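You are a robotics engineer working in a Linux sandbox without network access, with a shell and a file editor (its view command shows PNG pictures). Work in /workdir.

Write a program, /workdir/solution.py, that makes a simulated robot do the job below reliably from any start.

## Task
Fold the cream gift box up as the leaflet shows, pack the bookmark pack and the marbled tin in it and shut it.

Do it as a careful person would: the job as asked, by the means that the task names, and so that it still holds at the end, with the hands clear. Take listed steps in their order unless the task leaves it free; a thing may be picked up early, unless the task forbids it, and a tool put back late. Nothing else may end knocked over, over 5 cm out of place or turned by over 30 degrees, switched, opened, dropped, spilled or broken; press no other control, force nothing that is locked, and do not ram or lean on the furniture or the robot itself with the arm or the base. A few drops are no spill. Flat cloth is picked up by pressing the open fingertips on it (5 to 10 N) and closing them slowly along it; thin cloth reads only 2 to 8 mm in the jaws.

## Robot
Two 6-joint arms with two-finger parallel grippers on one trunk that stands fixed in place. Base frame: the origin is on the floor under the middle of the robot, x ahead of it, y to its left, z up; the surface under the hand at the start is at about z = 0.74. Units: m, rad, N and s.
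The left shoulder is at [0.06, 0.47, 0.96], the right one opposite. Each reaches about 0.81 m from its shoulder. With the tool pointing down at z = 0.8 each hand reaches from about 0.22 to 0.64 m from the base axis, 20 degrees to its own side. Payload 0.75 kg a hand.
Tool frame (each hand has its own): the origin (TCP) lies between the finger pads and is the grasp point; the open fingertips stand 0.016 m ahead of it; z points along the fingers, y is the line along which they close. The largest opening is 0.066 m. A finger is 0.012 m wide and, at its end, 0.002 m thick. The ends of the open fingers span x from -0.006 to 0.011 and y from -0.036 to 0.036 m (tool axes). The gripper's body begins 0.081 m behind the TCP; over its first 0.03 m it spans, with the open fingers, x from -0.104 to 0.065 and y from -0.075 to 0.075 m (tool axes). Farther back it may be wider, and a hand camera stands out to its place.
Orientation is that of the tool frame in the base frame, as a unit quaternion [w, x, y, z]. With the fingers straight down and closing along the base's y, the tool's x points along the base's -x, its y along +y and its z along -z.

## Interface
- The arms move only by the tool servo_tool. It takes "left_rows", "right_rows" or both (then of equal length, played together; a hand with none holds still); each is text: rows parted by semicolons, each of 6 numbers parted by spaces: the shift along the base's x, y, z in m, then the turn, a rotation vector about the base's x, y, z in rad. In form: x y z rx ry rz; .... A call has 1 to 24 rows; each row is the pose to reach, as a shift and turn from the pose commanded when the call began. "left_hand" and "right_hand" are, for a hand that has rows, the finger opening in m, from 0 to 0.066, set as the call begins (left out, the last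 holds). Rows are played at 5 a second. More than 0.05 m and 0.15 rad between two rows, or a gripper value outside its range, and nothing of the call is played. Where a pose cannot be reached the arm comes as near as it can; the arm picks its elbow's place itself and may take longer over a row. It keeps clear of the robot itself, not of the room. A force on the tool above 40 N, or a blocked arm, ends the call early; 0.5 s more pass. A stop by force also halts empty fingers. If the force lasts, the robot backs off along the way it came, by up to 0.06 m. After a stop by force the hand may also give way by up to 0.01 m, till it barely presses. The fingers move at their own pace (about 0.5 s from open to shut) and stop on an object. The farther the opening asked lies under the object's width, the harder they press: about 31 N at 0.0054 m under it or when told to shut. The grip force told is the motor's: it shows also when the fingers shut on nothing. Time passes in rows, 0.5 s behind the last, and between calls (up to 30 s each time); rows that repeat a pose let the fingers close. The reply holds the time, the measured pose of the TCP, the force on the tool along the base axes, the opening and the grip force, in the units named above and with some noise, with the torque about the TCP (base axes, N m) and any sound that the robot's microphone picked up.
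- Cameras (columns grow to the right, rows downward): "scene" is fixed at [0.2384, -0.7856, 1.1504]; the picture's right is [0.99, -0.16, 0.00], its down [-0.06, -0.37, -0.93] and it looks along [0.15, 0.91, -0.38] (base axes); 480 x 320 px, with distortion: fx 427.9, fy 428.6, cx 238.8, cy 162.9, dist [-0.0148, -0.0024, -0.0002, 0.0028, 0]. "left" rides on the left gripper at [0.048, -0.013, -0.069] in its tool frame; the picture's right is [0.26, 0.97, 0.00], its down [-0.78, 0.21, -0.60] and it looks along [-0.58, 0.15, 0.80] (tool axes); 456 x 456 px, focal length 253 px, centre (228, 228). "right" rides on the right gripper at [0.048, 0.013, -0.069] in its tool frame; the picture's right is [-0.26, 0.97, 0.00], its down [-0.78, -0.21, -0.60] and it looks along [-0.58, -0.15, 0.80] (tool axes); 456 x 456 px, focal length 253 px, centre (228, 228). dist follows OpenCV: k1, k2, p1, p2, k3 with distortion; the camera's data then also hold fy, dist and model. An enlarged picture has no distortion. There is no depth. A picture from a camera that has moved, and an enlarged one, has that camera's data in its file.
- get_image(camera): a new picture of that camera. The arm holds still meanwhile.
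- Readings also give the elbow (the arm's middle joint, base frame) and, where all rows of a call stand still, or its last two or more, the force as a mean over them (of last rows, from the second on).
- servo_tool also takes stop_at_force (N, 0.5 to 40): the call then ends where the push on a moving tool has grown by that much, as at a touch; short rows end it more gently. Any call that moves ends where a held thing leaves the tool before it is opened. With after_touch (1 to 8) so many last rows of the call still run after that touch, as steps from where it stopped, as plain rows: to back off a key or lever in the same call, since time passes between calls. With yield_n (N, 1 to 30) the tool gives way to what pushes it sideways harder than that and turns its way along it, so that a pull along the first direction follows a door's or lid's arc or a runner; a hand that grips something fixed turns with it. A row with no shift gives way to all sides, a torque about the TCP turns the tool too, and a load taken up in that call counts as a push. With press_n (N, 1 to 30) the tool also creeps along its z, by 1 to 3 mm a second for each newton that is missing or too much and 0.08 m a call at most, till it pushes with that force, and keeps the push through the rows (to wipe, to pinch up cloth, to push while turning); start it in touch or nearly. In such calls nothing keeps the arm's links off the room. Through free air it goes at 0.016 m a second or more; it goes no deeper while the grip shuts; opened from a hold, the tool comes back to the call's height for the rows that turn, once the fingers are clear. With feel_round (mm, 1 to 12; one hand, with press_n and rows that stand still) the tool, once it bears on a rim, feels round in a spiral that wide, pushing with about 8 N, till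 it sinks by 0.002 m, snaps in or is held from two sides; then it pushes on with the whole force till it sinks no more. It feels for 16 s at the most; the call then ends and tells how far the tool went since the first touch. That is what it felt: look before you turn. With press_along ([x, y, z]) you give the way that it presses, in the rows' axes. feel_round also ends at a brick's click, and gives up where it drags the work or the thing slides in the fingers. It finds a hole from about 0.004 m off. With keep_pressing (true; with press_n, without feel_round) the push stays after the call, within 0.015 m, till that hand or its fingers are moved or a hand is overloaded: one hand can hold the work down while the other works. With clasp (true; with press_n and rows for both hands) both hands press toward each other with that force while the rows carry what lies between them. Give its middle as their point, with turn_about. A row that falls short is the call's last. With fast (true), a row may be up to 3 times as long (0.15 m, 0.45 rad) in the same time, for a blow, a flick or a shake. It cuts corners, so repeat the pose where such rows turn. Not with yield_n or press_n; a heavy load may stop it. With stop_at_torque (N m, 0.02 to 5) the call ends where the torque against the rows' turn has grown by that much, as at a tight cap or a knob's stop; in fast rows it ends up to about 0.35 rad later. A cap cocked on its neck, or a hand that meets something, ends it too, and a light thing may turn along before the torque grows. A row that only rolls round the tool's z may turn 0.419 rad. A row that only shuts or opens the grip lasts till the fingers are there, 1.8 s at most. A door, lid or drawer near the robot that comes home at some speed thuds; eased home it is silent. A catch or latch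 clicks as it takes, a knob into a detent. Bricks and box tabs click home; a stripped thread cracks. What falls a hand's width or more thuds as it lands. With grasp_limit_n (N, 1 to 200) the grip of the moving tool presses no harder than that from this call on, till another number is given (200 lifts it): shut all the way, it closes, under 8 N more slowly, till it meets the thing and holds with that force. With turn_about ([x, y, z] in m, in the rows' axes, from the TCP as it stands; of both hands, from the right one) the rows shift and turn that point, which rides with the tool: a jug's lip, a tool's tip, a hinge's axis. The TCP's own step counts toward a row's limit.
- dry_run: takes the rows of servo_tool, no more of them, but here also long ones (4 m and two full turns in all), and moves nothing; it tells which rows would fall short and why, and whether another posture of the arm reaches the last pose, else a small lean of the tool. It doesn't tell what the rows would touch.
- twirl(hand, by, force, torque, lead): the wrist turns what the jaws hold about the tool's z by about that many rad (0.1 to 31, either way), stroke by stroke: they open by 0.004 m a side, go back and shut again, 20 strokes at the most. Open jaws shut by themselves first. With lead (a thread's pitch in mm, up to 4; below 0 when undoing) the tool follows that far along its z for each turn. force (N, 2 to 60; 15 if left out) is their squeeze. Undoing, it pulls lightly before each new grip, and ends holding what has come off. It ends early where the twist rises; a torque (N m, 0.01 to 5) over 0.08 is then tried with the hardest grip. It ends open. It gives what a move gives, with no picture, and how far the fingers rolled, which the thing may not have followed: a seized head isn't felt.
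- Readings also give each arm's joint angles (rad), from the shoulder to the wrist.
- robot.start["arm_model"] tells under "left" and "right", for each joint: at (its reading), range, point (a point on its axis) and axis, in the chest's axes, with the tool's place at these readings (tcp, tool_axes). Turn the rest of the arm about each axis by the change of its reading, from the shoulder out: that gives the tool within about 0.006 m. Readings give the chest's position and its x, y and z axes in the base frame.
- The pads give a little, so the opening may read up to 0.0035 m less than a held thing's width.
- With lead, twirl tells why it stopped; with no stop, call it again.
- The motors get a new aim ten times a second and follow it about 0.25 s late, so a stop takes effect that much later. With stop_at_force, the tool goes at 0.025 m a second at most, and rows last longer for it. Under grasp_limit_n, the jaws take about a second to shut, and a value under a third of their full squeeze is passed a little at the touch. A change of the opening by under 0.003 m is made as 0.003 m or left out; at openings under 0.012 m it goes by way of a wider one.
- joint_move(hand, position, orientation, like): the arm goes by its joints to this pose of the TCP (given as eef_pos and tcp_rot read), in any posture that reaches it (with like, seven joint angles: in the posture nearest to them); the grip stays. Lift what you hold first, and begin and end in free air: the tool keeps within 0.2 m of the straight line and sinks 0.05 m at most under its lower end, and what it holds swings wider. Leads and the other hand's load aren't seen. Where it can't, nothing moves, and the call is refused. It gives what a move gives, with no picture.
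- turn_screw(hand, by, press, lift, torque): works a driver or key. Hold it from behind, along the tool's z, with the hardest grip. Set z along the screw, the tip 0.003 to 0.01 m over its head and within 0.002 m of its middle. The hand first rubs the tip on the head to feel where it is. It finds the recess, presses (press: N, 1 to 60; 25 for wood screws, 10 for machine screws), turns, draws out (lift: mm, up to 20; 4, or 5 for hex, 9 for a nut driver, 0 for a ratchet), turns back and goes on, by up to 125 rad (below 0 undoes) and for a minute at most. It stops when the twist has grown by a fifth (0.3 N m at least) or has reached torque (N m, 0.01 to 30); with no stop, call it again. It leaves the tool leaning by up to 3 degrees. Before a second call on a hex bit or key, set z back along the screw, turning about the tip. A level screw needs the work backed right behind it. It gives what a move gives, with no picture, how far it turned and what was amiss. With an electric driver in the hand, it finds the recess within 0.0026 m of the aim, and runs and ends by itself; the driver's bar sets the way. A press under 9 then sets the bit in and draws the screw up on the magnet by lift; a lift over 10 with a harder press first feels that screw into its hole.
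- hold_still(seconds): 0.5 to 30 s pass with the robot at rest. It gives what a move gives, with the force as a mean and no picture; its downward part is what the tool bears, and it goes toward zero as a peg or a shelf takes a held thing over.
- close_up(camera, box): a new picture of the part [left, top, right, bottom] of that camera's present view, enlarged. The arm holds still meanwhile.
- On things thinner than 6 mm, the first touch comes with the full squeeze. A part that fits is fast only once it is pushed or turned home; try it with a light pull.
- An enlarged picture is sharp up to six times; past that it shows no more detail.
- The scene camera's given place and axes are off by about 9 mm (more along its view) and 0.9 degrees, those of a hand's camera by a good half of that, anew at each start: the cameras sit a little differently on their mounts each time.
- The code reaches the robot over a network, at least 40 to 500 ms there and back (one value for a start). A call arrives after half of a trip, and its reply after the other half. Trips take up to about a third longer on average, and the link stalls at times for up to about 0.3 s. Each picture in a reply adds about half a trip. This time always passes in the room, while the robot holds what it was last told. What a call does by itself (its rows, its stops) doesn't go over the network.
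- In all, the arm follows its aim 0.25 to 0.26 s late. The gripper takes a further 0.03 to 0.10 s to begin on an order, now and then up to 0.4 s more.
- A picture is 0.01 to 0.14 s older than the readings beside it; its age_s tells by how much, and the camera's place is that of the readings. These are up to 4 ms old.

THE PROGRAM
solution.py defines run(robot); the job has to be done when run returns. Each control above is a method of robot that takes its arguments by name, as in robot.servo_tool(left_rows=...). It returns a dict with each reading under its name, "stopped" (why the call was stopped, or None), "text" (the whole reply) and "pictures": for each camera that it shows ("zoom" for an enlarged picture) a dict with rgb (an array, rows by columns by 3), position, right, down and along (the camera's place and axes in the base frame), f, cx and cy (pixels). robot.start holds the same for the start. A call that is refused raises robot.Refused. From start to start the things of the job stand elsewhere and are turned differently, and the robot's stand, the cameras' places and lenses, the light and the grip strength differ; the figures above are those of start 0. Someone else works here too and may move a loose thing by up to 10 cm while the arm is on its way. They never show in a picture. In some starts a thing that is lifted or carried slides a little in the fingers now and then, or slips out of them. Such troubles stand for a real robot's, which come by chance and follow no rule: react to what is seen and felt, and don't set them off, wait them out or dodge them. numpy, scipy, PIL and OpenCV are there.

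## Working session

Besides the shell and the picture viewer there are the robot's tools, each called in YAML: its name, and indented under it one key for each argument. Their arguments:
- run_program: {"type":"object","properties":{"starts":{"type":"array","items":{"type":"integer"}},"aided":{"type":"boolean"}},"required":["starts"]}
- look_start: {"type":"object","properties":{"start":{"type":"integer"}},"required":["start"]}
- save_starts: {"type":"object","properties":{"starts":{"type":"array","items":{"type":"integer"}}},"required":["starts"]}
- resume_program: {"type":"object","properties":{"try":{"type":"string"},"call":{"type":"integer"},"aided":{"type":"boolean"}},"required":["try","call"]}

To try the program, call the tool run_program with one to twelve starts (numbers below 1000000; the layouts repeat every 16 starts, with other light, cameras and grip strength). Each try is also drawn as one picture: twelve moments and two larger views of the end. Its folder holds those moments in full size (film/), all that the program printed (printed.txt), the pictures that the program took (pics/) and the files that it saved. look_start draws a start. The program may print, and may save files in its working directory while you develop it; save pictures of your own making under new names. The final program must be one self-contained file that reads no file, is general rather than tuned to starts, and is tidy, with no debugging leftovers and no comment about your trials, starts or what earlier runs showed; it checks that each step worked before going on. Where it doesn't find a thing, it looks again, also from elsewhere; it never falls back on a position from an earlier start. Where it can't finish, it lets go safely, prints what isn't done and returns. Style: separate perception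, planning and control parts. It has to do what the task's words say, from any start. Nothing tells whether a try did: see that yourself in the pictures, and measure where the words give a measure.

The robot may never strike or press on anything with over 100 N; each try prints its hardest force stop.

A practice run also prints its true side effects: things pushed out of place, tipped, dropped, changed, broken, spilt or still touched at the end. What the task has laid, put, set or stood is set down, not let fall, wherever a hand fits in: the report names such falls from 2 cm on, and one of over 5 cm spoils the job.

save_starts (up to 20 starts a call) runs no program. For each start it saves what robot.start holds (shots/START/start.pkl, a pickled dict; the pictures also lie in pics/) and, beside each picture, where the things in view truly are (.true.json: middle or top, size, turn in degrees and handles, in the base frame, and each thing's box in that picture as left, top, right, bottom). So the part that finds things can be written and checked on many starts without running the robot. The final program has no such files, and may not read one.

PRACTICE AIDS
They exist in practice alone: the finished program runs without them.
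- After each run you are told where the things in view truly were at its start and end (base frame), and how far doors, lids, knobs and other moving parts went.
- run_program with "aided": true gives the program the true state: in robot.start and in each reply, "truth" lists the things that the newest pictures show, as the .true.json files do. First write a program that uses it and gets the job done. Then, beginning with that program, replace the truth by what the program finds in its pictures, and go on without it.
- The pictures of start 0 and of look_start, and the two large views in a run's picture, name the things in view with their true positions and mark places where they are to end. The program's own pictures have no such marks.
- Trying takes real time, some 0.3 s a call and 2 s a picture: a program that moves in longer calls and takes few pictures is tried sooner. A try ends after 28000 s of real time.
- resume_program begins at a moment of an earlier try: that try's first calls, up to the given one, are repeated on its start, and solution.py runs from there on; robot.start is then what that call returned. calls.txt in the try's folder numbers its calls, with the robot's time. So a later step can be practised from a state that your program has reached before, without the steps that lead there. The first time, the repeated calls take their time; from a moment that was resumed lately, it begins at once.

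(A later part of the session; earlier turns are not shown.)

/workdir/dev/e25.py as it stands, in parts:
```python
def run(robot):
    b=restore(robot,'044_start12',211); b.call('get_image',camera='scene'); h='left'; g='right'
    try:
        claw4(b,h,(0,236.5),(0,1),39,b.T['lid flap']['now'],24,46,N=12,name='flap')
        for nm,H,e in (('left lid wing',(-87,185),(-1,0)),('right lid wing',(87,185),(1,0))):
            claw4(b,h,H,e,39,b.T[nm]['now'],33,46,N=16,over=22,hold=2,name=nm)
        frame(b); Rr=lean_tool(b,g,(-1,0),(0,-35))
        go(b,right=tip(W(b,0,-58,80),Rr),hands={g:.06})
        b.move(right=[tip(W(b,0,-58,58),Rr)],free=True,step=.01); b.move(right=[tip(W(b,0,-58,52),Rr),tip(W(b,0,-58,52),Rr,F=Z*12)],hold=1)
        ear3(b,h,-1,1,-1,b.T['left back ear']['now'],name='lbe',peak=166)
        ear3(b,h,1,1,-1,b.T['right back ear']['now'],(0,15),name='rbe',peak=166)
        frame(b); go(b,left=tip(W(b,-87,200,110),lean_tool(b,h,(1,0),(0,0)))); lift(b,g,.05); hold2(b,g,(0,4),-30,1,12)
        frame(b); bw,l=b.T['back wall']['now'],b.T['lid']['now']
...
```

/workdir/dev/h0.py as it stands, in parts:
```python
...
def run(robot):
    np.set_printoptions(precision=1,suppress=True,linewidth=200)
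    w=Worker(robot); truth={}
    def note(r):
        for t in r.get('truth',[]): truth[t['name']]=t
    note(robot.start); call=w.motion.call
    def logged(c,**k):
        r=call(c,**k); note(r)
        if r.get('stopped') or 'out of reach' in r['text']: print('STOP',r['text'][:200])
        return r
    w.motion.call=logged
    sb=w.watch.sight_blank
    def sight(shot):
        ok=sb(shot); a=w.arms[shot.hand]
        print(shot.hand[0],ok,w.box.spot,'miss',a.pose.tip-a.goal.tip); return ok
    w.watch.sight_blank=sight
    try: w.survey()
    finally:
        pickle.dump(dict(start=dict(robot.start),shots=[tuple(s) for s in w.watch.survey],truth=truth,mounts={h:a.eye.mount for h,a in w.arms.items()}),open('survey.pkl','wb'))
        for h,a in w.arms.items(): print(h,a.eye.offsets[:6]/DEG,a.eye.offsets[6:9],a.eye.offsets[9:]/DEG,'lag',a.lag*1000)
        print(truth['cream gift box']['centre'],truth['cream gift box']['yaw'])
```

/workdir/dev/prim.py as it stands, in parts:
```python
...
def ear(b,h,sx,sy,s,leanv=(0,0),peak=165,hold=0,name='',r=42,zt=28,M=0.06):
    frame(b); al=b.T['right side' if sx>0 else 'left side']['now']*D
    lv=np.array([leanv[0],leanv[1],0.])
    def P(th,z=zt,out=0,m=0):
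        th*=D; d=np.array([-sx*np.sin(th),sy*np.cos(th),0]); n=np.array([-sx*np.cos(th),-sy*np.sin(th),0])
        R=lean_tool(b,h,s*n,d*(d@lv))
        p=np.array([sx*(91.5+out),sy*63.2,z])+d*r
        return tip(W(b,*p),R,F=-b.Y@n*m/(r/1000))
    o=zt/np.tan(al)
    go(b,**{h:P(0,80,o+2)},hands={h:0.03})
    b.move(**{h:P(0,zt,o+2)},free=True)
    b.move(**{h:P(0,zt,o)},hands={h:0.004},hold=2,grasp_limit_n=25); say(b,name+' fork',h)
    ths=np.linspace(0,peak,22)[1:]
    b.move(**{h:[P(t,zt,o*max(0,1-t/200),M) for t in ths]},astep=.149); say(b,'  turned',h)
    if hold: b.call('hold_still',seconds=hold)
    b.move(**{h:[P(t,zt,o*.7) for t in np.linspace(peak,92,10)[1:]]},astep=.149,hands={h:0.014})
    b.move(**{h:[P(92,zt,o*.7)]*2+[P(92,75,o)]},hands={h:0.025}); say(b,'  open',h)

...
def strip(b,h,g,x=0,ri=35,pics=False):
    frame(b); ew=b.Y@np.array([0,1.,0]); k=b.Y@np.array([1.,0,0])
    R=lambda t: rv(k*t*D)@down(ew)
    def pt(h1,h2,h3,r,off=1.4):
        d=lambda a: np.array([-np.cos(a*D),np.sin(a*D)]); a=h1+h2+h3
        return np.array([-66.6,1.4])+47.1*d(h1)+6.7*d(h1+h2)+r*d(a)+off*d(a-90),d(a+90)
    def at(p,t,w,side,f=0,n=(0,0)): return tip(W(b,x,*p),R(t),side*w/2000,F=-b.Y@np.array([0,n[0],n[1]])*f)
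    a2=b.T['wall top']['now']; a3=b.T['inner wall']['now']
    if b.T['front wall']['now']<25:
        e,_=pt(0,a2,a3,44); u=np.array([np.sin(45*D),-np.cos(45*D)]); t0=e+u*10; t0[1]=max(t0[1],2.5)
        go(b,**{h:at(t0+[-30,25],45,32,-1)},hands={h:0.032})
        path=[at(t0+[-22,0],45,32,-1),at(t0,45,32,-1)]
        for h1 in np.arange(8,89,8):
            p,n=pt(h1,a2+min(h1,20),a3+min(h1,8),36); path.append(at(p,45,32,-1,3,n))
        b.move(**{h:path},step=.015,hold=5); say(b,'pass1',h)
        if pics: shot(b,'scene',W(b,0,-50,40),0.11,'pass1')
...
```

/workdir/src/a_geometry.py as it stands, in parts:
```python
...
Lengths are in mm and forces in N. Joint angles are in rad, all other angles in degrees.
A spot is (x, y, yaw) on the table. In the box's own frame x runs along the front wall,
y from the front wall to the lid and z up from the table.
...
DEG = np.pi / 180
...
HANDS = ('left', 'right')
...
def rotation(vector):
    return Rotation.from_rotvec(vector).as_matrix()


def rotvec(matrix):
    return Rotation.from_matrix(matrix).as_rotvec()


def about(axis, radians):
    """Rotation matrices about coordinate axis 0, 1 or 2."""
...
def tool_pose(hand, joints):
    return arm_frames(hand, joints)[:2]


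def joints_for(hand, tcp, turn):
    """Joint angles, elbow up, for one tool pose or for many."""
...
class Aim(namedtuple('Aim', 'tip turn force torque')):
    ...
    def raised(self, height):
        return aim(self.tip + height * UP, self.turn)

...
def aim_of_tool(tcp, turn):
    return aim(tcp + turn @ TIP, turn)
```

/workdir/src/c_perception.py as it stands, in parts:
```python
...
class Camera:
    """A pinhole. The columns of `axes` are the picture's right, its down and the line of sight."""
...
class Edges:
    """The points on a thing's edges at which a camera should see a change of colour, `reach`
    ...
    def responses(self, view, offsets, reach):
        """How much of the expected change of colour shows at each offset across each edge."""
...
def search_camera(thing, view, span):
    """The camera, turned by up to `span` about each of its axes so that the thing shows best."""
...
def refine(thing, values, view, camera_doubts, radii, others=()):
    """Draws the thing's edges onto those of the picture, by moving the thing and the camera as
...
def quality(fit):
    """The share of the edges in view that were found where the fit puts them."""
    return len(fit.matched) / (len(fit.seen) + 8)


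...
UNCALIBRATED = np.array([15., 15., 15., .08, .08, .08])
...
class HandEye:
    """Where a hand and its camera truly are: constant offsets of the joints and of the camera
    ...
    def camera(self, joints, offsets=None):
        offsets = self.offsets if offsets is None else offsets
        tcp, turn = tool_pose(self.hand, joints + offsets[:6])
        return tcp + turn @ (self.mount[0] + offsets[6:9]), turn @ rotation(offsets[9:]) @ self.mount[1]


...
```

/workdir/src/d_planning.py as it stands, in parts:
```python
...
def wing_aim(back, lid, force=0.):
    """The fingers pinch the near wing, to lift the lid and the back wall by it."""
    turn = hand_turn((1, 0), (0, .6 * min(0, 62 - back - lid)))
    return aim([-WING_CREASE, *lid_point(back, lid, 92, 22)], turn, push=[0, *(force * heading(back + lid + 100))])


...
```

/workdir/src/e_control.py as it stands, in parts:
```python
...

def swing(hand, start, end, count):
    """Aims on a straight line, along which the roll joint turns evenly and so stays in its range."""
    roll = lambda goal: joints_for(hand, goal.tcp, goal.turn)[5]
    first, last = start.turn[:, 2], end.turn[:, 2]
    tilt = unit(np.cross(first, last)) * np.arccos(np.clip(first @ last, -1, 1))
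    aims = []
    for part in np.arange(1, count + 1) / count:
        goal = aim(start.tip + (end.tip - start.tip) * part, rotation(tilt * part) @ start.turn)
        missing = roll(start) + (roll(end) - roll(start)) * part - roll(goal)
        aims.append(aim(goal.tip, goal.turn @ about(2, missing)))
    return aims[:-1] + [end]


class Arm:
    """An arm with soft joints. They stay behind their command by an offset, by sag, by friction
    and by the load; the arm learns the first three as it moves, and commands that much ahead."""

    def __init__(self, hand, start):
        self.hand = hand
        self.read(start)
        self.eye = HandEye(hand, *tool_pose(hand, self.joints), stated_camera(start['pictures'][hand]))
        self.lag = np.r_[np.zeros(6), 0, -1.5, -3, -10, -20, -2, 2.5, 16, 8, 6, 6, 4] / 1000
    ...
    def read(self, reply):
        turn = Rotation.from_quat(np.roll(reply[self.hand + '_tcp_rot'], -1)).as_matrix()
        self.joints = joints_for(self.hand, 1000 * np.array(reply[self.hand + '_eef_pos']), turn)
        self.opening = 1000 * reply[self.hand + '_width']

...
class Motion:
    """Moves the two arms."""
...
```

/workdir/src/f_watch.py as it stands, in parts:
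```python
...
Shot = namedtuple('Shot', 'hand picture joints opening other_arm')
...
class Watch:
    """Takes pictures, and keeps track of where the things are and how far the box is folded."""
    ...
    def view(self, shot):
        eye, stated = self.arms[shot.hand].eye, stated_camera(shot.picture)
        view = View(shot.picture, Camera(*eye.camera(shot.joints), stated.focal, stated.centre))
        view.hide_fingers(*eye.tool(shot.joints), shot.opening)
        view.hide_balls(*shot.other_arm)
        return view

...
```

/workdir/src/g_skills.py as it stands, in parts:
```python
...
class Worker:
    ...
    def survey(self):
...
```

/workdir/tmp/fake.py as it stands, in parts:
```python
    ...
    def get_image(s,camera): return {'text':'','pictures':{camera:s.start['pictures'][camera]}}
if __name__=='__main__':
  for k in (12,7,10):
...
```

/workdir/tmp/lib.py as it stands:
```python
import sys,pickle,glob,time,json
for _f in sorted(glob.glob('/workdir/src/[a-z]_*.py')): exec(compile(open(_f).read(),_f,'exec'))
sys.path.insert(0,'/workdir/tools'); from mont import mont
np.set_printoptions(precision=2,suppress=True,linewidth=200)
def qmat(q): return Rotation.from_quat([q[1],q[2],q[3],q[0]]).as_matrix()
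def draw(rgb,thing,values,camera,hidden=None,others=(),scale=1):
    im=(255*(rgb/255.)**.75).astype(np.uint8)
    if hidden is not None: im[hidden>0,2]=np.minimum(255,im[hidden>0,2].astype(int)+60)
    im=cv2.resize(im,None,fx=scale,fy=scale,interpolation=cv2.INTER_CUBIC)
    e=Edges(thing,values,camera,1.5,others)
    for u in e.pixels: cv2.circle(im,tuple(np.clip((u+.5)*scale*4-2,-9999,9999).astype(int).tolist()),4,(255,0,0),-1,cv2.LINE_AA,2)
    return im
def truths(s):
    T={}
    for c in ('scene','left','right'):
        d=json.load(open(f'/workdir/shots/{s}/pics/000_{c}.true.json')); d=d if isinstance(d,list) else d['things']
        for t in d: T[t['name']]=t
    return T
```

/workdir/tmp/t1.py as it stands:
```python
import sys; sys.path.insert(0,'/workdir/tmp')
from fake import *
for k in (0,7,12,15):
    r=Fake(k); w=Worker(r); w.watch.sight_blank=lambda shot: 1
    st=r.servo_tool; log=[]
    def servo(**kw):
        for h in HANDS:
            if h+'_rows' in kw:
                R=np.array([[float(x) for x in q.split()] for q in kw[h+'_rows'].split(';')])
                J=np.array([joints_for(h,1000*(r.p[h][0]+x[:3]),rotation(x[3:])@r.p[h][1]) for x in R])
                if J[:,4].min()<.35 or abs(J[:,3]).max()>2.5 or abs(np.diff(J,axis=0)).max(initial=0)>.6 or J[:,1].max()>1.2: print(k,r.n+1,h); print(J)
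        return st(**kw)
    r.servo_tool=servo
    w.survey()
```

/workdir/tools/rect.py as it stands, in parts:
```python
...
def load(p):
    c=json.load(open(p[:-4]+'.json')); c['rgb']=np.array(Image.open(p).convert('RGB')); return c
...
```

```bash
cd /workdir && python3 - <<'EOF'
import re
s=open('src/e_control.py').read()
a=s.index('def swing('); b=s.index('class Arm:')
s=s[:a]+'''def swing(hand, start, end, count):
    """Aims along which all joints turn evenly and so stay in their ranges, none of them lower
    than the straight line."""
    joints = np.linspace(*(joints_for(hand, goal.tcp, goal.turn) for goal in (start, end)), count + 1)
    heights = np.linspace(start.tip[2], end.tip[2], count + 1)
    aims = [aim_of_tool(*tool_pose(hand, angles)) for angles in joints]
    return [goal.raised(max(0, height - goal.tip[2])) for goal, height in zip(aims, heights)][1:-1] + [end]


'''+s[b:]
open('src/e_control.py','w').write(s)
EOF
python3 tmp/t1.py | head -30
cat > tmp/t2.py <<'EOF'
import sys; sys.path.insert(0,'/workdir/tmp')
from lib import *
def true_spot(T):
    loc={'left side':(-91.5,0),'right side':(91.5,0),'front wall':(0,-66.6),'back wall':(0,66.6),'lid':(0,113.6),'lid flap':(0,236.5),'left lid wing':(-87,175.3),'right lid wing':(87,175.3),'wall top':(0,-113.7)}
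    T={k.replace('cream gift box','').strip():v for k,v in T.items()}
    ns=[n for n in loc if n in T]; A=np.array([loc[n] for n in ns]); B=1000*np.array([T[n]['pivot'][:2] for n in ns])
    a=A-A.mean(0);bb=B-B.mean(0); y=np.arctan2((a[:,0]*bb[:,1]-a[:,1]*bb[:,0]).sum(),(a*bb).sum())
    return np.r_[B.mean(0)-about(2,y)[:2,:2]@A.mean(0),y/DEG]
class R: pass
if __name__=='__main__':
  out={}
  for k in (0,2,7,10,12,15):
    d=pickle.load(open(f'runs/058_start{k}/survey.pkl','rb')); r=R(); r.start=d['start']; m=Motion(r); w=Watch(m)
    sp=true_spot(d['truth']); w.box.values[:3]=sp; w.box.doubts[:3]=.01; print(k,sp); out[k]=(sp,{h:m.arms[h].eye for h in HANDS},[])
    for i,s in enumerate(d['shots']):
        s=Shot(*s); v=w.view(s); c0=v.camera; v.camera=search_camera(w.box,v,12)
        f=refine(w.box,w.box.values,v,UNCALIBRATED,(12,8,6,4,3,2,2))
        print(i,s.hand[0],'q %.2f n %d'%(quality(f),len(f.matched)),s.joints,'dp',(f.camera.position-c0.position),'dr',rotvec(f.camera.axes@c0.axes.T)/DEG,'sd',np.sqrt(np.diag(f.camera_covariance))[:3])
        out[k][2].append((s.hand,s.joints,quality(f),f.camera.position,f.camera.axes,f.camera_covariance))
  pickle.dump({k:(v[0],{h:e.mount for h,e in v[1].items()},v[2]) for k,v in out.items()},open('tmp/pnp.pkl','wb'))
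EOF
python3 tmp/t2.py
```

```text
0 [ 370.05  105.38 -175.84]
0 l q 0.91 n 159 [-0.95  0.51  1.12  0.    1.53 -0.95] dp [ 5.33  5.37 -2.33] dr [0.28 1.75 1.83] sd [2.36 2.17 1.35]
1 r q 0.87 n 66 [ 0.72  0.18  1.51 -0.    1.47  0.72] dp [ 1.66 -2.3  -4.52] dr [ 0.65 -1.35  1.31] sd [12.16  6.29  5.77]
2 l q 0.94 n 208 [-1.03  0.68  0.79  0.11  1.86  0.02] dp [ 4.67  4.79 -1.88] dr [0.44 1.26 1.82] sd [3.13 1.63 1.16]
3 l q 0.96 n 210 [-1.34  0.08  1.9   0.5   0.78 -2.59] dp [ 9.76  7.61 -5.03] dr [-0.3   1.78  2.49] sd [1.28 1.64 1.56]
4 l q 0.88 n 189 [-0.66  0.18  2.12 -1.13  0.44 -1.79] dp [ 4.13  1.02 -4.  ] dr [-1.81  2.6   1.02] sd [1.61 1.03 0.45]
5 l q 0.89 n 262 [-1.35 -0.16  2.5   1.68  0.47  1.49] dp [ 6.88  1.1  -6.37] dr [-1.8   2.78  0.62] sd [0.92 1.37 1.18]
6 l q 0.92 n 193 [-0.89 -0.3   2.01  0.09  0.75  2.1 ] dp [ 2.81 -2.92 -2.36] dr [-2.7   0.05  1.79] sd [3.68 2.96 2.44]
7 l q 0.94 n 214 [-0.85  0.22  1.35  0.09  1.82  0.37] dp [ 7.66 -1.4  -7.75] dr [-1.74 -0.6   1.72] sd [3.89 1.65 1.52]
8 l q 0.91 n 110 [-0.6   0.45  1.06  0.08  1.82  0.16] dp [ 0.31  1.86 -7.79] dr [-2.02 -2.03  1.84] sd [7.26 8.83 2.05]
9 r q 0.88 n 208 [ 1.17  0.9   0.38 -0.32  1.72 -2.03] dp [-6.09  5.22 -2.1 ] dr [ 0.01 -0.51  1.46] sd [2.92 1.75 0.52]
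10 r q 0.92 n 276 [ 1.4   0.1   2.17 -1.49  0.55 -1.59] dp [-4.51  1.41 -3.77] dr [-1.58  0.32  1.77] sd [0.92 1.2  1.47]
11 r q 0.84 n 249 [ 1.    0.04  2.26 -3.09  0.12 -0.13] dp [-3.22 -0.19 -5.12] dr [-2.49  0.43  1.29] sd [1.23 0.94 1.05]
12 r q 0.84 n 243 [ 1.    0.08  2.24 -3.09  0.1  -0.3 ] dp [-2.88 -0.88 -5.13] dr [-2.56  0.36  1.26] sd [1.08 0.98 0.97]
13 r q 0.94 n 202 [ 1.39  0.36  1.52 -0.46  0.94  2.59] dp [-0.65 -0.68 -1.4 ] dr [-0.51 -0.56  1.39] sd [1.16 1.57 1.38]
14 r q 0.94 n 188 [ 0.85  0.26  1.33 -0.06  1.91 -0.19] dp [-0.45  3.42 -6.79] dr [ 0.96 -1.21  1.53] sd [4.68 1.94 3.96]
15 r q 0.87 n 53 [ 0.49  0.58  0.8   0.01  1.91 -0.02] dp [ 0.31  2.97 -2.65] dr [ 0.29 -1.44  1.1 ] sd [13.27 12.41 11.4 ]
2 [522.55 285.57 -47.8 ]
0 l q 0.87 n 237 [-0.21 -0.02  1.8   0.    1.38 -0.21] dp [-7.91 -3.17  2.9 ] dr [ 1.08 -0.8  -2.26] sd [1.58 2.49 1.42]
1 r q 0.74 n 29 [ 1.01  0.83  0.53 -0.    1.8   1.01] dp [0.07 0.37 0.62] dr [-1.48 -0.39  6.17] sd [13.32 12.85 12.3 ]
2 l q 0.86 n 200 [-0.44  0.51  1.09  0.35  1.52  1.64] dp [-2.96  2.38  8.5 ] dr [ 1.17 -0.75 -1.97] sd [2.51 2.87 0.77]
3 l q 0.85 n 165 [-0.25  0.25  1.81 -0.2   0.69 -2.22] dp [-0.25 -7.88  6.57] dr [ 1.97 -1.2  -2.41] sd [1.28 2.   0.49]
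4 l q 0.86 n 237 [-0.34  0.48  0.65 -0.15  1.87 -1.98] dp [-1.94 -7.    3.95] dr [ 1.13 -1.47 -1.45] sd [4.86 4.5  1.1 ]
5 l q 0.86 n 236 [-0.71 -0.17  2.56  1.66  0.58  0.96] dp [-1.65 -2.78  8.88] dr [ 1.79 -0.42 -2.36] sd [1.09 1.14 1.37]
6 l q 0.86 n 167 [-0.39  0.18  1.98  0.42  0.52  2.39] dp [ 1.98 -3.08  9.74] dr [ 1.87 -0.74 -2.52] sd [1.39 1.22 0.51]
7 l q 0.91 n 206 [-0.86  0.27  1.35  0.05  1.89  0.17] dp [-0.89  0.87  7.42] dr [ 0.2  -0.32 -1.85] sd [5.69 3.05 3.69]
8 l q 0.78 n 216 [-0.49  0.6   0.79 -0.02  1.91 -0.  ] dp [-7.67 -2.7   3.58] dr [ 0.92 -1.   -1.75] sd [3.18 2.33 1.11]
9 r q 0.90 n 267 [0.83 1.   1.09 1.83 0.53 0.18] dp [-9.29  6.99 -6.03] dr [-1.68 -3.02  3.66] sd [0.81 0.55 0.68]
10 r q 0.89 n 254 [ 1.04  0.7   0.84 -0.23  0.68 -2.41] dp [ 0.34  7.02 -3.04] dr [-2.85 -3.02  1.65] sd [2.51 2.11 1.97]
11 r q 0.87 n 293 [ 0.86  0.49  1.39  0.56  0.61 -0.03] dp [ 0.16  0.65 -7.51] dr [-3.2  -2.15  3.38] sd [1.15 0.85 1.45]
12 r q 0.95 n 321 [ 1.32  0.59  1.31 -0.69  0.47  2.25] dp [ 0.25 -0.56 -5.91] dr [-2.53 -2.84  2.83] sd [0.8  1.26 1.77]
13 r q 0.82 n 220 [0.88 0.72 0.77 0.47 0.77 2.28] dp [-4.08  9.91 -5.39] dr [-2.78 -2.86  2.19] sd [2.29 2.73 2.69]
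14 r q 0.90 n 154 [ 0.85  0.26  1.33 -0.02  1.87 -0.16] dp [5.93 0.08 2.61] dr [-2.92 -0.47  2.68] sd [5.06 2.87 7.65]
15 r q 0.18 n 2 [0.49 0.59 0.79 0.04 1.89 0.02] dp [-0.32 -0.22 -0.22] dr [ 4.54 -1.12 -8.85] sd [14.1  14.54 14.58]
7 [532.05 281.26 -23.29]
0 l q 0.77 n 173 [-0.42 -0.14  2.   -0.    1.29 -0.42] dp [3.14 1.57 4.89] dr [0.44 3.29 0.38] sd [1.4  2.68 1.92]
1 r q 0.00 n 0 [-0.4  -0.29  1.97 -0.    1.48 -0.39] dp [0. 0. 0.] dr [-19.42  -7.43   2.68] sd [15. 15. 15.]
2 l q 0.82 n 185 [-0.49  0.5   1.15  0.41  1.5   1.02] dp [1.67 2.57 4.47] dr [1.22 3.11 1.56] sd [3.58 2.7  1.06]
3 l q 0.71 n 124 [-0.37  0.25  1.89  0.19  0.44 -2.58] dp [ 4.88  3.13 -2.48] dr [1.05 2.59 1.04] sd [2.03 2.06 0.9 ]
4 l q 0.73 n 227 [-0.8   0.58  0.72  0.37  1.7  -2.24] dp [ 7.76  3.43 -2.48] dr [1.64 2.95 0.96] sd [3.41 2.23 1.41]
5 l q 0.83 n 170 [-1.05  0.49  1.96  1.32  1.24  0.73] dp [7.68 4.95 8.36] dr [ 2.38 -1.14  3.06] sd [1.07 0.9  1.34]
6 l q 0.93 n 214 [-0.89 -0.54  2.41  1.03  0.8   1.7 ] dp [ 6.03  5.92 -1.43] dr [2.06 0.41 3.48] sd [3.58 3.05 3.68]
7 l q 0.83 n 191 [-0.85  0.27  1.33  0.08  1.84  0.19] dp [7.1  3.59 5.92] dr [2.19 2.75 0.6 ] sd [5.89 3.91 4.23]
8 l q 0.73 n 198 [-0.49  0.6   0.78  0.02  1.85  0.02] dp [2.85 4.02 5.51] dr [0.92 3.34 0.05] sd [2.83 1.98 0.96]
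9 r q 0.67 n 190 [0.88 1.01 0.77 0.92 0.57 1.19] dp [  2.23  13.02 -13.33] dr [-0.86  0.47  0.19] sd [1.51 0.9  0.69]
10 r q 0.63 n 174 [ 1.07  0.64  0.91 -0.33  0.7  -2.39] dp [  4.48  11.78 -12.95] dr [ 0.08 -0.08 -0.31] sd [4.1  2.44 1.69]
11 r q 0.61 n 199 [ 0.64  0.62  1.26  0.84  0.58 -2.37] dp [-3.34 19.04 -6.29] dr [-1.34  0.18  0.1 ] sd [1.29 0.74 2.48]
12 r q 0.60 n 210 [ 0.77  0.47  1.68  1.59  0.57 -0.16] dp [  4.69  15.05 -10.62] dr [-0.96  0.73  0.9 ] sd [1.51 1.23 1.29]
13 r q 0.61 n 201 [0.98 0.38 1.8  3.06 0.17 0.37] dp [  1.14  16.18 -11.42] dr [-0.15  0.31  0.93] sd [2.05 1.45 1.27]
14 r q 0.70 n 117 [ 0.83  0.25  1.34 -0.05  1.9  -0.23] dp [  3.89  11.49 -14.37] dr [-1.9  -1.56 -1.  ] sd [5.82 7.28 7.36]
15 r q 0.19 n 14 [ 0.47  0.58  0.78  0.03  1.91 -0.06] dp [-0.42  0.62  0.07] dr [14.72  0.26 -2.96] sd [14.09 14.16 14.47]
10 [504.51 130.86 163.82]
0 l q 0.92 n 243 [-0.9   0.26  1.45  0.    1.44 -0.9 ] dp [0.49 4.34 1.13] dr [ 2.25 -1.33  0.13] sd [1.36 2.75 1.42]
1 r q 0.00 n 0 [-0.8   0.07  1.82 -0.    1.27 -0.8 ] dp [0. 0. 0.] dr [-19.39  -7.36   2.63] sd [15. 15. 15.]
2 l q 0.88 n 192 [-0.64  0.65  0.87 -0.28  1.44 -2.2 ] dp [ 1.51 -2.9  -1.91] dr [ 3.24 -0.32  0.8 ] sd [3.44 2.14 0.61]
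3 l q 0.88 n 202 [-1.07 -0.    2.35  1.77  0.43  0.97] dp [ 1.89 -3.59  6.6 ] dr [ 0.82 -1.75 -0.57] sd [1.42 1.55 1.64]
4 l q 0.91 n 158 [-0.58  0.35  1.77 -0.42  0.51  2.23] dp [ 3.64 -0.29  1.2 ] dr [ 2.51  1.14 -1.43] sd [1.28 0.96 1.31]
5 l q 0.93 n 216 [-1.29  0.56  0.75  0.59  1.59  2.56] dp [ 5.53 -0.49  6.47] dr [ 1.53 -1.49  2.06] sd [5.09 3.24 2.92]
6 l q 0.85 n 224 [-0.4   0.58  0.6  -0.31  1.65  2.62] dp [ 3.22 -0.34 -1.32] dr [3.11 0.96 1.36] sd [3.93 2.52 1.66]
7 l q 0.89 n 229 [-0.86  0.26  1.32  0.02  1.87  0.22] dp [2.69 1.69 3.86] dr [ 2.81 -1.35  0.78] sd [2.14 2.84 1.9 ]
8 l q 0.92 n 209 [-0.5   0.59  0.78 -0.04  1.89  0.04] dp [-1.59  0.31  2.31] dr [ 2.54 -0.06  1.36] sd [2.91 3.98 1.53]
9 r q 0.95 n 243 [ 1.02  0.82  0.6  -0.29  1.34 -2.07] dp [ 4.12  5.66 -3.52] dr [-1.24  1.11 -0.06] sd [2.35 1.63 0.72]
10 r q 0.96 n 278 [ 1.26 -0.07  1.94 -0.88  0.53 -2.41] dp [ 8.4   2.8  -4.31] dr [-1.18  0.78 -1.05] sd [2.14 2.38 2.52]
11 r q 0.94 n 224 [0.47 0.79 0.39 0.71 1.69 1.69] dp [-1.3   0.08 -3.98] dr [-0.44  0.51  0.96] sd [3.55 2.5  1.84]
12 r q 0.86 n 280 [0.5  0.43 1.89 1.68 0.59 1.84] dp [2.11 5.66 3.44] dr [0.5  0.15 0.54] sd [1.04 0.59 0.97]
13 r q 0.92 n 277 [ 1.33  0.49  0.93 -0.36  1.29  2.31] dp [ 6.45 -1.1  -6.7 ] dr [-1.25  0.89 -0.33] sd [1.68 2.25 1.91]
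14 r q 0.96 n 282 [ 0.85  0.26  1.33 -0.08  1.87 -0.2 ] dp [ 7.29 -4.58 -2.44] dr [0.08 1.5  0.14] sd [2.13 1.31 2.24]
15 r q 0.85 n 69 [ 0.5   0.59  0.79 -0.01  1.88 -0.02] dp [ 1.19  4.41 -0.35] dr [-1.14  0.84  0.15] sd [10.67 10.97  5.07]
12 [386.73  28.69   1.62]
0 l q 0.95 n 206 [-0.94  0.46  1.04  0.    1.66 -0.94] dp [6.69 9.15 3.82] dr [ 0.44  2.27 -4.2 ] sd [2.45 1.95 0.8 ]
1 r q 0.64 n 23 [ 0.34  0.29  1.43 -0.    1.44  0.34] dp [ 0.32  1.84 -0.34] dr [ 1.02  0.1  -2.93] sd [11.71  9.73 11.7 ]
2 l q 0.92 n 195 [-1.05  0.87  0.46  0.33  1.99  1.16] dp [ 7.26 -4.47 -0.36] dr [ 0.63  2.7  -4.11] sd [3.14 1.98 0.54]
3 l q 0.92 n 203 [-1.31  0.47  1.27  0.39  1.31 -2.41] dp [-2.63 10.81 -2.21] dr [ 2.3   2.13 -3.06] sd [1.6  1.31 1.92]
4 l q 0.93 n 194 [-0.52  0.33  1.82 -0.81  0.79 -2.17] dp [-2.81  0.97  5.11] dr [-1.53 -0.98 -3.3 ] sd [1.67 1.   0.7 ]
5 l q 0.95 n 279 [-1.43 -0.09  2.47  1.56  0.7   0.94] dp [ 0.49 -1.38 -0.98] dr [ 3.03 -1.65 -0.26] sd [1.01 1.   1.41]
6 l q 0.90 n 168 [-0.89  0.34  1.63  0.14  0.87  2.08] dp [ 0.38 -3.51  0.14] dr [ 0.45  0.93 -3.27] sd [1.88 1.43 0.89]
7 l q 0.93 n 181 [-0.85  0.25  1.34  0.1   1.87  0.12] dp [10.86  1.14  4.  ] dr [-0.39  3.05 -3.95] sd [4.21 2.1  1.79]
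8 l q 0.89 n 72 [-0.49  0.59  0.79  0.03  1.88 -0.06] dp [-0.68  0.36  4.82] dr [ 0.24  0.78 -4.63] sd [12.68 12.77  2.86]
9 r q 0.91 n 209 [0.97 0.87 0.44 0.2  1.55 2.57] dp [ 4.   -0.71  3.14] dr [ 1.25  0.7  -2.97] sd [3.17 1.94 0.57]
10 r q 0.93 n 185 [ 0.71  0.48  1.33  0.43  0.99 -2.57] dp [-1.82 -4.19  0.8 ] dr [ 0.52  0.52 -3.18] sd [1.5 1.1 1.7]
11 r q 0.91 n 174 [ 1.37  1.03  0.57 -0.65  1.46 -2.35] dp [ 0.31 -1.68  5.8 ] dr [ 2.88 -0.1  -1.9 ] sd [1.53 1.6  0.95]
12 r q 0.95 n 260 [ 1.39  0.19  2.05 -1.42  0.53 -1.73] dp [-0.55 -0.3   3.51] dr [ 2.07  1.96 -1.07] sd [0.92 1.38 1.25]
13 r q 0.92 n 244 [ 1.01  0.09  2.13 -3.03  0.05 -0.44] dp [ 2.49 -2.58  0.7 ] dr [ 0.99  2.6  -1.42] sd [1.5  1.22 1.12]
14 r q 0.87 n 196 [ 0.85  0.27  1.32 -0.07  1.92 -0.25] dp [-3.29  4.07 -1.05] dr [-0.05 -1.23 -2.61] sd [4.24 1.53 3.12]
15 r q 0.90 n 69 [ 0.48  0.59  0.77 -0.    1.93 -0.08] dp [-2.83  3.62 -3.26] dr [ 0.31 -0.44 -2.79] sd [8.65 6.59 6.7 ]
15 [318.4  -35.56 -25.68]
0 l q 0.87 n 209 [-1.09  0.55  0.74 -0.    1.87 -1.09] dp [ 2.32 -0.52  1.64] dr [-0.25  1.44  5.4 ] sd [3.6  2.67 1.44]
1 r q 0.73 n 72 [ 0.55 -0.14  1.93 -0.    1.36  0.54] dp [-2.7   6.42 -1.37] dr [ 2.86  0.27 -4.5 ] sd [8.92 7.04 6.27]
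2 l q 0.77 n 178 [-1.    0.81  0.55  0.01  1.95  0.05] dp [4.18 0.63 2.6 ] dr [0.27 0.85 5.49] sd [3.08 1.99 0.72]
3 l q 0.81 n 185 [-1.35  0.3   1.54  0.31  1.05 -1.94] dp [ 0.47  2.37 -0.16] dr [-1.94  2.28  5.71] sd [1.78 1.41 1.8 ]
4 l q 0.86 n 223 [-0.64  0.28  2.23 -1.83  0.59 -1.04] dp [4.73 4.5  2.63] dr [-1.38  4.57  4.66] sd [1.3  0.71 0.62]
5 l q 0.75 n 226 [-0.98 -0.    2.41 -3.07  0.19  0.22] dp [1.98 3.55 0.37] dr [-2.65  4.    4.69] sd [1.22 0.96 1.27]
6 l q 0.70 n 142 [-0.87  0.38  1.62 -0.13  0.79  2.39] dp [-0.17  2.65  2.35] dr [-1.21  1.97  6.11] sd [2.05 1.41 1.27]
7 l q 0.90 n 140 [-0.86  0.27  1.31  0.1   1.9   0.29] dp [3.79 3.13 0.11] dr [-0.01 -0.2   5.14] sd [6.83 4.21 4.08]
8 l q 0.87 n 52 [-0.49  0.59  0.78  0.02  1.9   0.11] dp [-1.01 -0.65 -0.88] dr [-0.1   0.34  5.55] sd [13.39 12.85  3.95]
9 r q 0.86 n 182 [1.05 0.82 0.5  0.   1.97 0.01] dp [-3.19 -0.04  0.82] dr [ 2.26  1.26 -2.9 ] sd [3.17 1.92 0.8 ]
10 r q 0.92 n 197 [ 0.71  0.34  1.5   0.27  1.12 -2.03] dp [-1.69 -4.73 -2.54] dr [ 3.02  2.84 -3.92] sd [1.37 1.35 1.36]
11 r q 0.81 n 227 [ 1.52 -0.    2.31 -1.54  0.62 -1.57] dp [10.95 -6.22 -1.56] dr [ 1.7   4.27 -4.07] sd [1.24 1.26 1.19]
12 r q 0.87 n 198 [ 1.13  0.04  2.41 -3.07  0.22 -0.28] dp [12.58 -5.6   0.43] dr [ 1.43  3.9  -4.39] sd [1.24 1.07 0.87]
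13 r q 0.81 n 138 [ 1.19  0.39  1.63 -0.19  0.78  2.19] dp [9.47 0.28 6.87] dr [ 2.1   3.35 -4.57] sd [1.68 1.64 1.2 ]
14 r q 0.87 n 182 [ 0.87  0.26  1.35 -0.12  1.89 -0.26] dp [-6.63  0.56 -4.46] dr [ 2.7   0.24 -3.26] sd [4.14 2.25 1.83]
15 r q 0.80 n 86 [ 0.51  0.59  0.81 -0.05  1.9  -0.08] dp [ 1.18  4.94 -1.81] dr [ 2.19  0.69 -2.91] sd [10.18 10.5   7.37]
```

```bash
cd /workdir && cat > tmp/t3.py <<'EOF'
import sys; sys.path.insert(0,'/workdir/tmp')
from lib import *
P=pickle.load(open('tmp/pnp.pkl','rb'))
for k,(sp,mounts,S) in P.items():
    for h in HANDS:
        e=HandEye.__new__(HandEye); e.hand=h; e.mount=mounts[h]
        L=[s for s in S if s[0]==h and s[2]>.58 and abs(s[1][3])<2.9]
        if k==0 and h=='left': L=L[:4]
        def res(o,raw=False):
            out=[o/HandEye.SPREAD] if not raw else []
            for _,q,_,p,A,C in L:
                dp,dA=e.camera(q,o); r=np.r_[p-dp,rotvec(A@dA.T)]
                out.append(np.linalg.solve(np.linalg.cholesky(C+HandEye.NOISE),r))
            return np.concatenate(out)
        o=least_squares(res,np.zeros(12),x_scale=HandEye.SPREAD).x
        print(k,h[0],len(L),o[:6]/DEG,o[6:9],o[9:]/DEG,'chi',np.linalg.norm(res(o,True).reshape(-1,6),axis=1))
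EOF
python3 tmp/t3.py; python3 - <<'EOF'
import pickle
for k in (0,2,7,10,12,15):
    s=pickle.load(open(f'/workdir/shots/{k}/start.pkl','rb'))
    print(k,[(c,{a:b for a,b in p.items() if a in('f','cx','cy','fy','dist','age_s')}) for c,p in s['pictures'].items() if c!='scene'], s['chest position'], s['chest axes'][0])
EOF
```

```text
0 l 4 [ 0.73 -0.43  0.05 -1.13  1.27 -1.13] [-3.75  1.04  6.76] [-0.39  0.28 -0.02] chi [1.19 1.26 1.64 2.35]
0 r 6 [ 0.22  0.13  0.25 -0.27 -0.99 -1.1 ] [-2.85  0.33 -0.29] [ 0.18 -0.49 -0.04] chi [0.75 1.68 1.35 0.93 1.11 0.99]
2 l 8 [-0.59 -0.28  0.18  1.34 -0.31  1.41] [ 5.16 -2.75 -3.86] [ 0.24 -0.01  0.05] chi [1.52 1.36 0.96 1.35 0.91 1.41 1.55 1.8 ]
2 r 7 [ 0.5   0.88 -0.74 -2.2   0.78 -2.19] [0.23 1.13 1.09] [ 0.27  0.57 -0.06] chi [11.74  3.37  1.72  2.68  4.45  1.88  4.13]
7 l 8 [ 0.79  0.18 -0.97 -0.62  3.18  0.72] [-1.03  1.26  1.88] [ 0.24  0.36 -0.  ] chi [4.07 3.05 4.26 3.53 4.18 5.94 5.47 2.59]
7 r 5 [ 0.69  0.81 -0.82 -1.72 -0.04  1.74] [-5.77  0.27 12.71] [0.02 0.02 0.01] chi [2.44 2.07 2.7  1.55 1.69]
10 l 8 [-0.34  0.35 -0.34  2.55  1.17 -1.  ] [ 2.77  1.13 -1.26] [ 0.4  -0.28 -0.05] chi [2.24 3.13 2.79 2.   1.39 2.88 3.36 2.9 ]
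10 r 7 [-0.47  0.26 -0.39  0.64  1.04 -0.77] [-0.43 -3.78  5.05] [ 0.01 -0.34  0.05] chi [3.63 2.37 1.94 2.58 2.47 2.06 1.79]
12 l 8 [ 0.85  0.23 -0.47 -1.71  1.2   4.93] [-3.61  4.54 -1.59] [-0.59  0.09  0.04] chi [1.23 1.6  1.36 1.67 1.27 0.61 1.79 1.92]
12 r 7 [ 0.24 -0.06  0.1   0.01 -0.73  3.21] [ 1.35  2.7  -2.21] [0.05 0.37 0.03] chi [1.81 1.58 1.25 2.18 1.52 2.16 1.23]
15 l 7 [ 0.59  0.09  0.07 -1.3   0.   -4.94] [ 1.41  4.83 -2.24] [ 0.06  0.23 -0.19] chi [1.29 1.38 1.39 1.35 1.47 1.49 1.53]
15 r 7 [-0.72 -0.35  0.12  2.81 -0.37  2.77] [0.93 2.4  1.82] [ 0.15 -0.6   0.02] chi [1.1  1.33 1.45 0.55 2.41 2.34 1.39]
0 [('right', {'f': 252.7, 'cx': 228.0, 'cy': 228.0, 'age_s': 0.023}), ('left', {'f': 252.7, 'cx': 228.0, 'cy': 228.0, 'age_s': 0.024})] [-0.0001, 0.0, 0.96] [1.0, -0.0004, 0.0]
2 [('right', {'f': 252.7, 'cx': 228.0, 'cy': 228.0, 'age_s': 0.09}), ('left', {'f': 252.7, 'cx': 228.0, 'cy': 228.0, 'age_s': 0.065})] [0.0002, 0.0001, 0.96] [1.0, 0.0, 0.0]
7 [('right', {'f': 252.7, 'cx': 228.0, 'cy': 228.0, 'age_s': 0.039}), ('left', {'f': 252.7, 'cx': 228.0, 'cy': 228.0, 'age_s': 0.037})] [0.0002, 0.0, 0.9601] [1.0, 0.0, 0.0]
10 [('right', {'f': 252.7, 'cx': 228.0, 'cy': 228.0, 'age_s': 0.028}), ('left', {'f': 252.7, 'cx': 228.0, 'cy': 228.0, 'age_s': 0.025})] [-0.0001, -0.0001, 0.9598] [1.0, -0.0004, 0.0]
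12 [('right', {'f': 252.7, 'cx': 228.0, 'cy': 228.0, 'age_s': 0.033}), ('left', {'f': 252.7, 'cx': 228.0, 'cy': 228.0, 'age_s': 0.044})] [-0.0002, -0.0, 0.9602] [1.0, -0.0004, 0.0]
15 [('right', {'f': 252.7, 'cx': 228.0, 'cy': 228.0, 'age_s': 0.047}), ('left', {'f': 252.7, 'cx': 228.0, 'cy': 228.0, 'age_s': 0.018})] [-0.0, -0.0, 0.9599] [1.0, -0.0004, 0.0]
```

```bash
cd /workdir && cat > tmp/t4.py <<'EOF'
import sys; sys.path.insert(0,'/workdir/tmp')
from t2 import *
def matches(thing,view,camera,radius=3):
    e=Edges(thing,thing.values,camera,1.5); offsets=np.arange(-radius-.5,radius+.6,.5); r=e.responses(view,offsets,1.5)
    seen=np.isfinite(r).all(1); r=np.nan_to_num(r); pk=1+np.argmax(r[:,1:-1]*np.exp(-.5*(offsets[1:-1]/4)**2),1)
    b,p,a=(r[np.arange(len(pk)),pk+k] for k in(-1,0,1)); f=offsets[pk]+.25*np.clip((a-b)/np.maximum(2*p-b-a,1e-3),-1,1)
    ok=seen&(p>.3)&(e.strength>.5)
    return e.points[ok],e.pixels[ok]+f[ok,None]*e.normals[ok],e.normals[ok],e.contrast[ok]
if __name__=='__main__':
  P=pickle.load(open('tmp/pnp.pkl','rb')); M={}
  for k in P:
    d=pickle.load(open(f'runs/058_start{k}/survey.pkl','rb')); r=R(); r.start=d['start']; m=Motion(r); w=Watch(m); w.box.values[:3]=P[k][0]
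    for s,f in zip(d['shots'],P[k][2]):
        s=Shot(*s); v=w.view(s); c=Camera(f[3],f[4],v.camera.focal,v.camera.centre)
        if f[2]>.55:
            mm=matches(w.box,v,c)
            if len(mm[0])>100: M.setdefault((k,s.hand),[]).append((s.joints,c,mm))
  pickle.dump({k:[(q,c.position,c.axes,mm) for q,c,mm in v] for k,v in M.items()},open('tmp/matches.pkl','wb'))
EOF
python3 tmp/t4.py; cat > tmp/t5.py <<'EOF'
import sys; sys.path.insert(0,'/workdir/tmp')
from lib import *
M=pickle.load(open('tmp/matches.pkl','rb'))
def proj(p,A,X,I):
    s=(X-p)@A; u=s[:,:2]/s[:,2:]; r2=(u**2).sum(1)[:,None]
    return 227.5+I[1:3]+252.7*(1+I[0]/100)*u*(1+I[3]/100*r2)
for key,L in M.items():
    def res(x,free):
        I=x[:5]*free; out=[x[:5]*.01]
        for i,(q,p,A,(X,U,N,C)) in enumerate(L):
            t=x[5+6*i:11+6*i]; out.append(((proj(p+t[:3],rotation(t[3:]/250)@A,X,I)-U)*N).sum(1)+I[4]*np.sign(C[:,0]))
        return np.concatenate(out)
    o=[]
    for free in ([0,0,0,0,0],[0,0,0,0,1],[1,1,1,1,1]):
        s=least_squares(res,np.zeros(5+6*len(L)),args=(np.array(free),),loss='cauchy',f_scale=.5); o.append(np.median(abs(s.fun)))
    print(key,len(L),np.array(o),s.x[:5])
EOF
python3 tmp/t5.py
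```

```text
(0, 'left') 7 [0.29 0.28 0.27] [-0.45 -0.73 -0.6  -0.16 -0.24]
(0, 'right') 6 [0.31 0.31 0.3 ] [ 2.11  0.13  0.3   0.54 -0.08]
(2, 'left') 8 [0.29 0.31 0.31] [-1.06  0.23 -0.51 -0.14 -0.13]
(2, 'right') 6 [0.27 0.25 0.23] [ 0.68  0.8  -0.36  0.23 -0.28]
(7, 'left') 8 [0.25 0.24 0.24] [-0.72 -0.68 -2.3  -0.41 -0.07]
(7, 'right') 6 [0.25 0.25 0.24] [-0.1   0.85 -1.61 -0.21  0.1 ]
(10, 'left') 8 [0.27 0.28 0.27] [ 0.37 -0.4  -1.69  0.64 -0.15]
(10, 'right') 6 [0.26 0.26 0.27] [ 0.81 -0.57 -0.01  0.5  -0.11]
(12, 'left') 7 [0.26 0.27 0.26] [ 1.32  0.86  1.83 -0.23 -0.16]
(12, 'right') 6 [0.27 0.26 0.27] [ 0.15 -1.59  0.68 -0.01 -0.13]
(15, 'left') 7 [0.3  0.29 0.29] [ 0.68 -0.85  0.21  0.46 -0.1 ]
(15, 'right') 6 [0.28 0.28 0.26] [ 0.33 -0.13 -0.83  0.62 -0.05]
```

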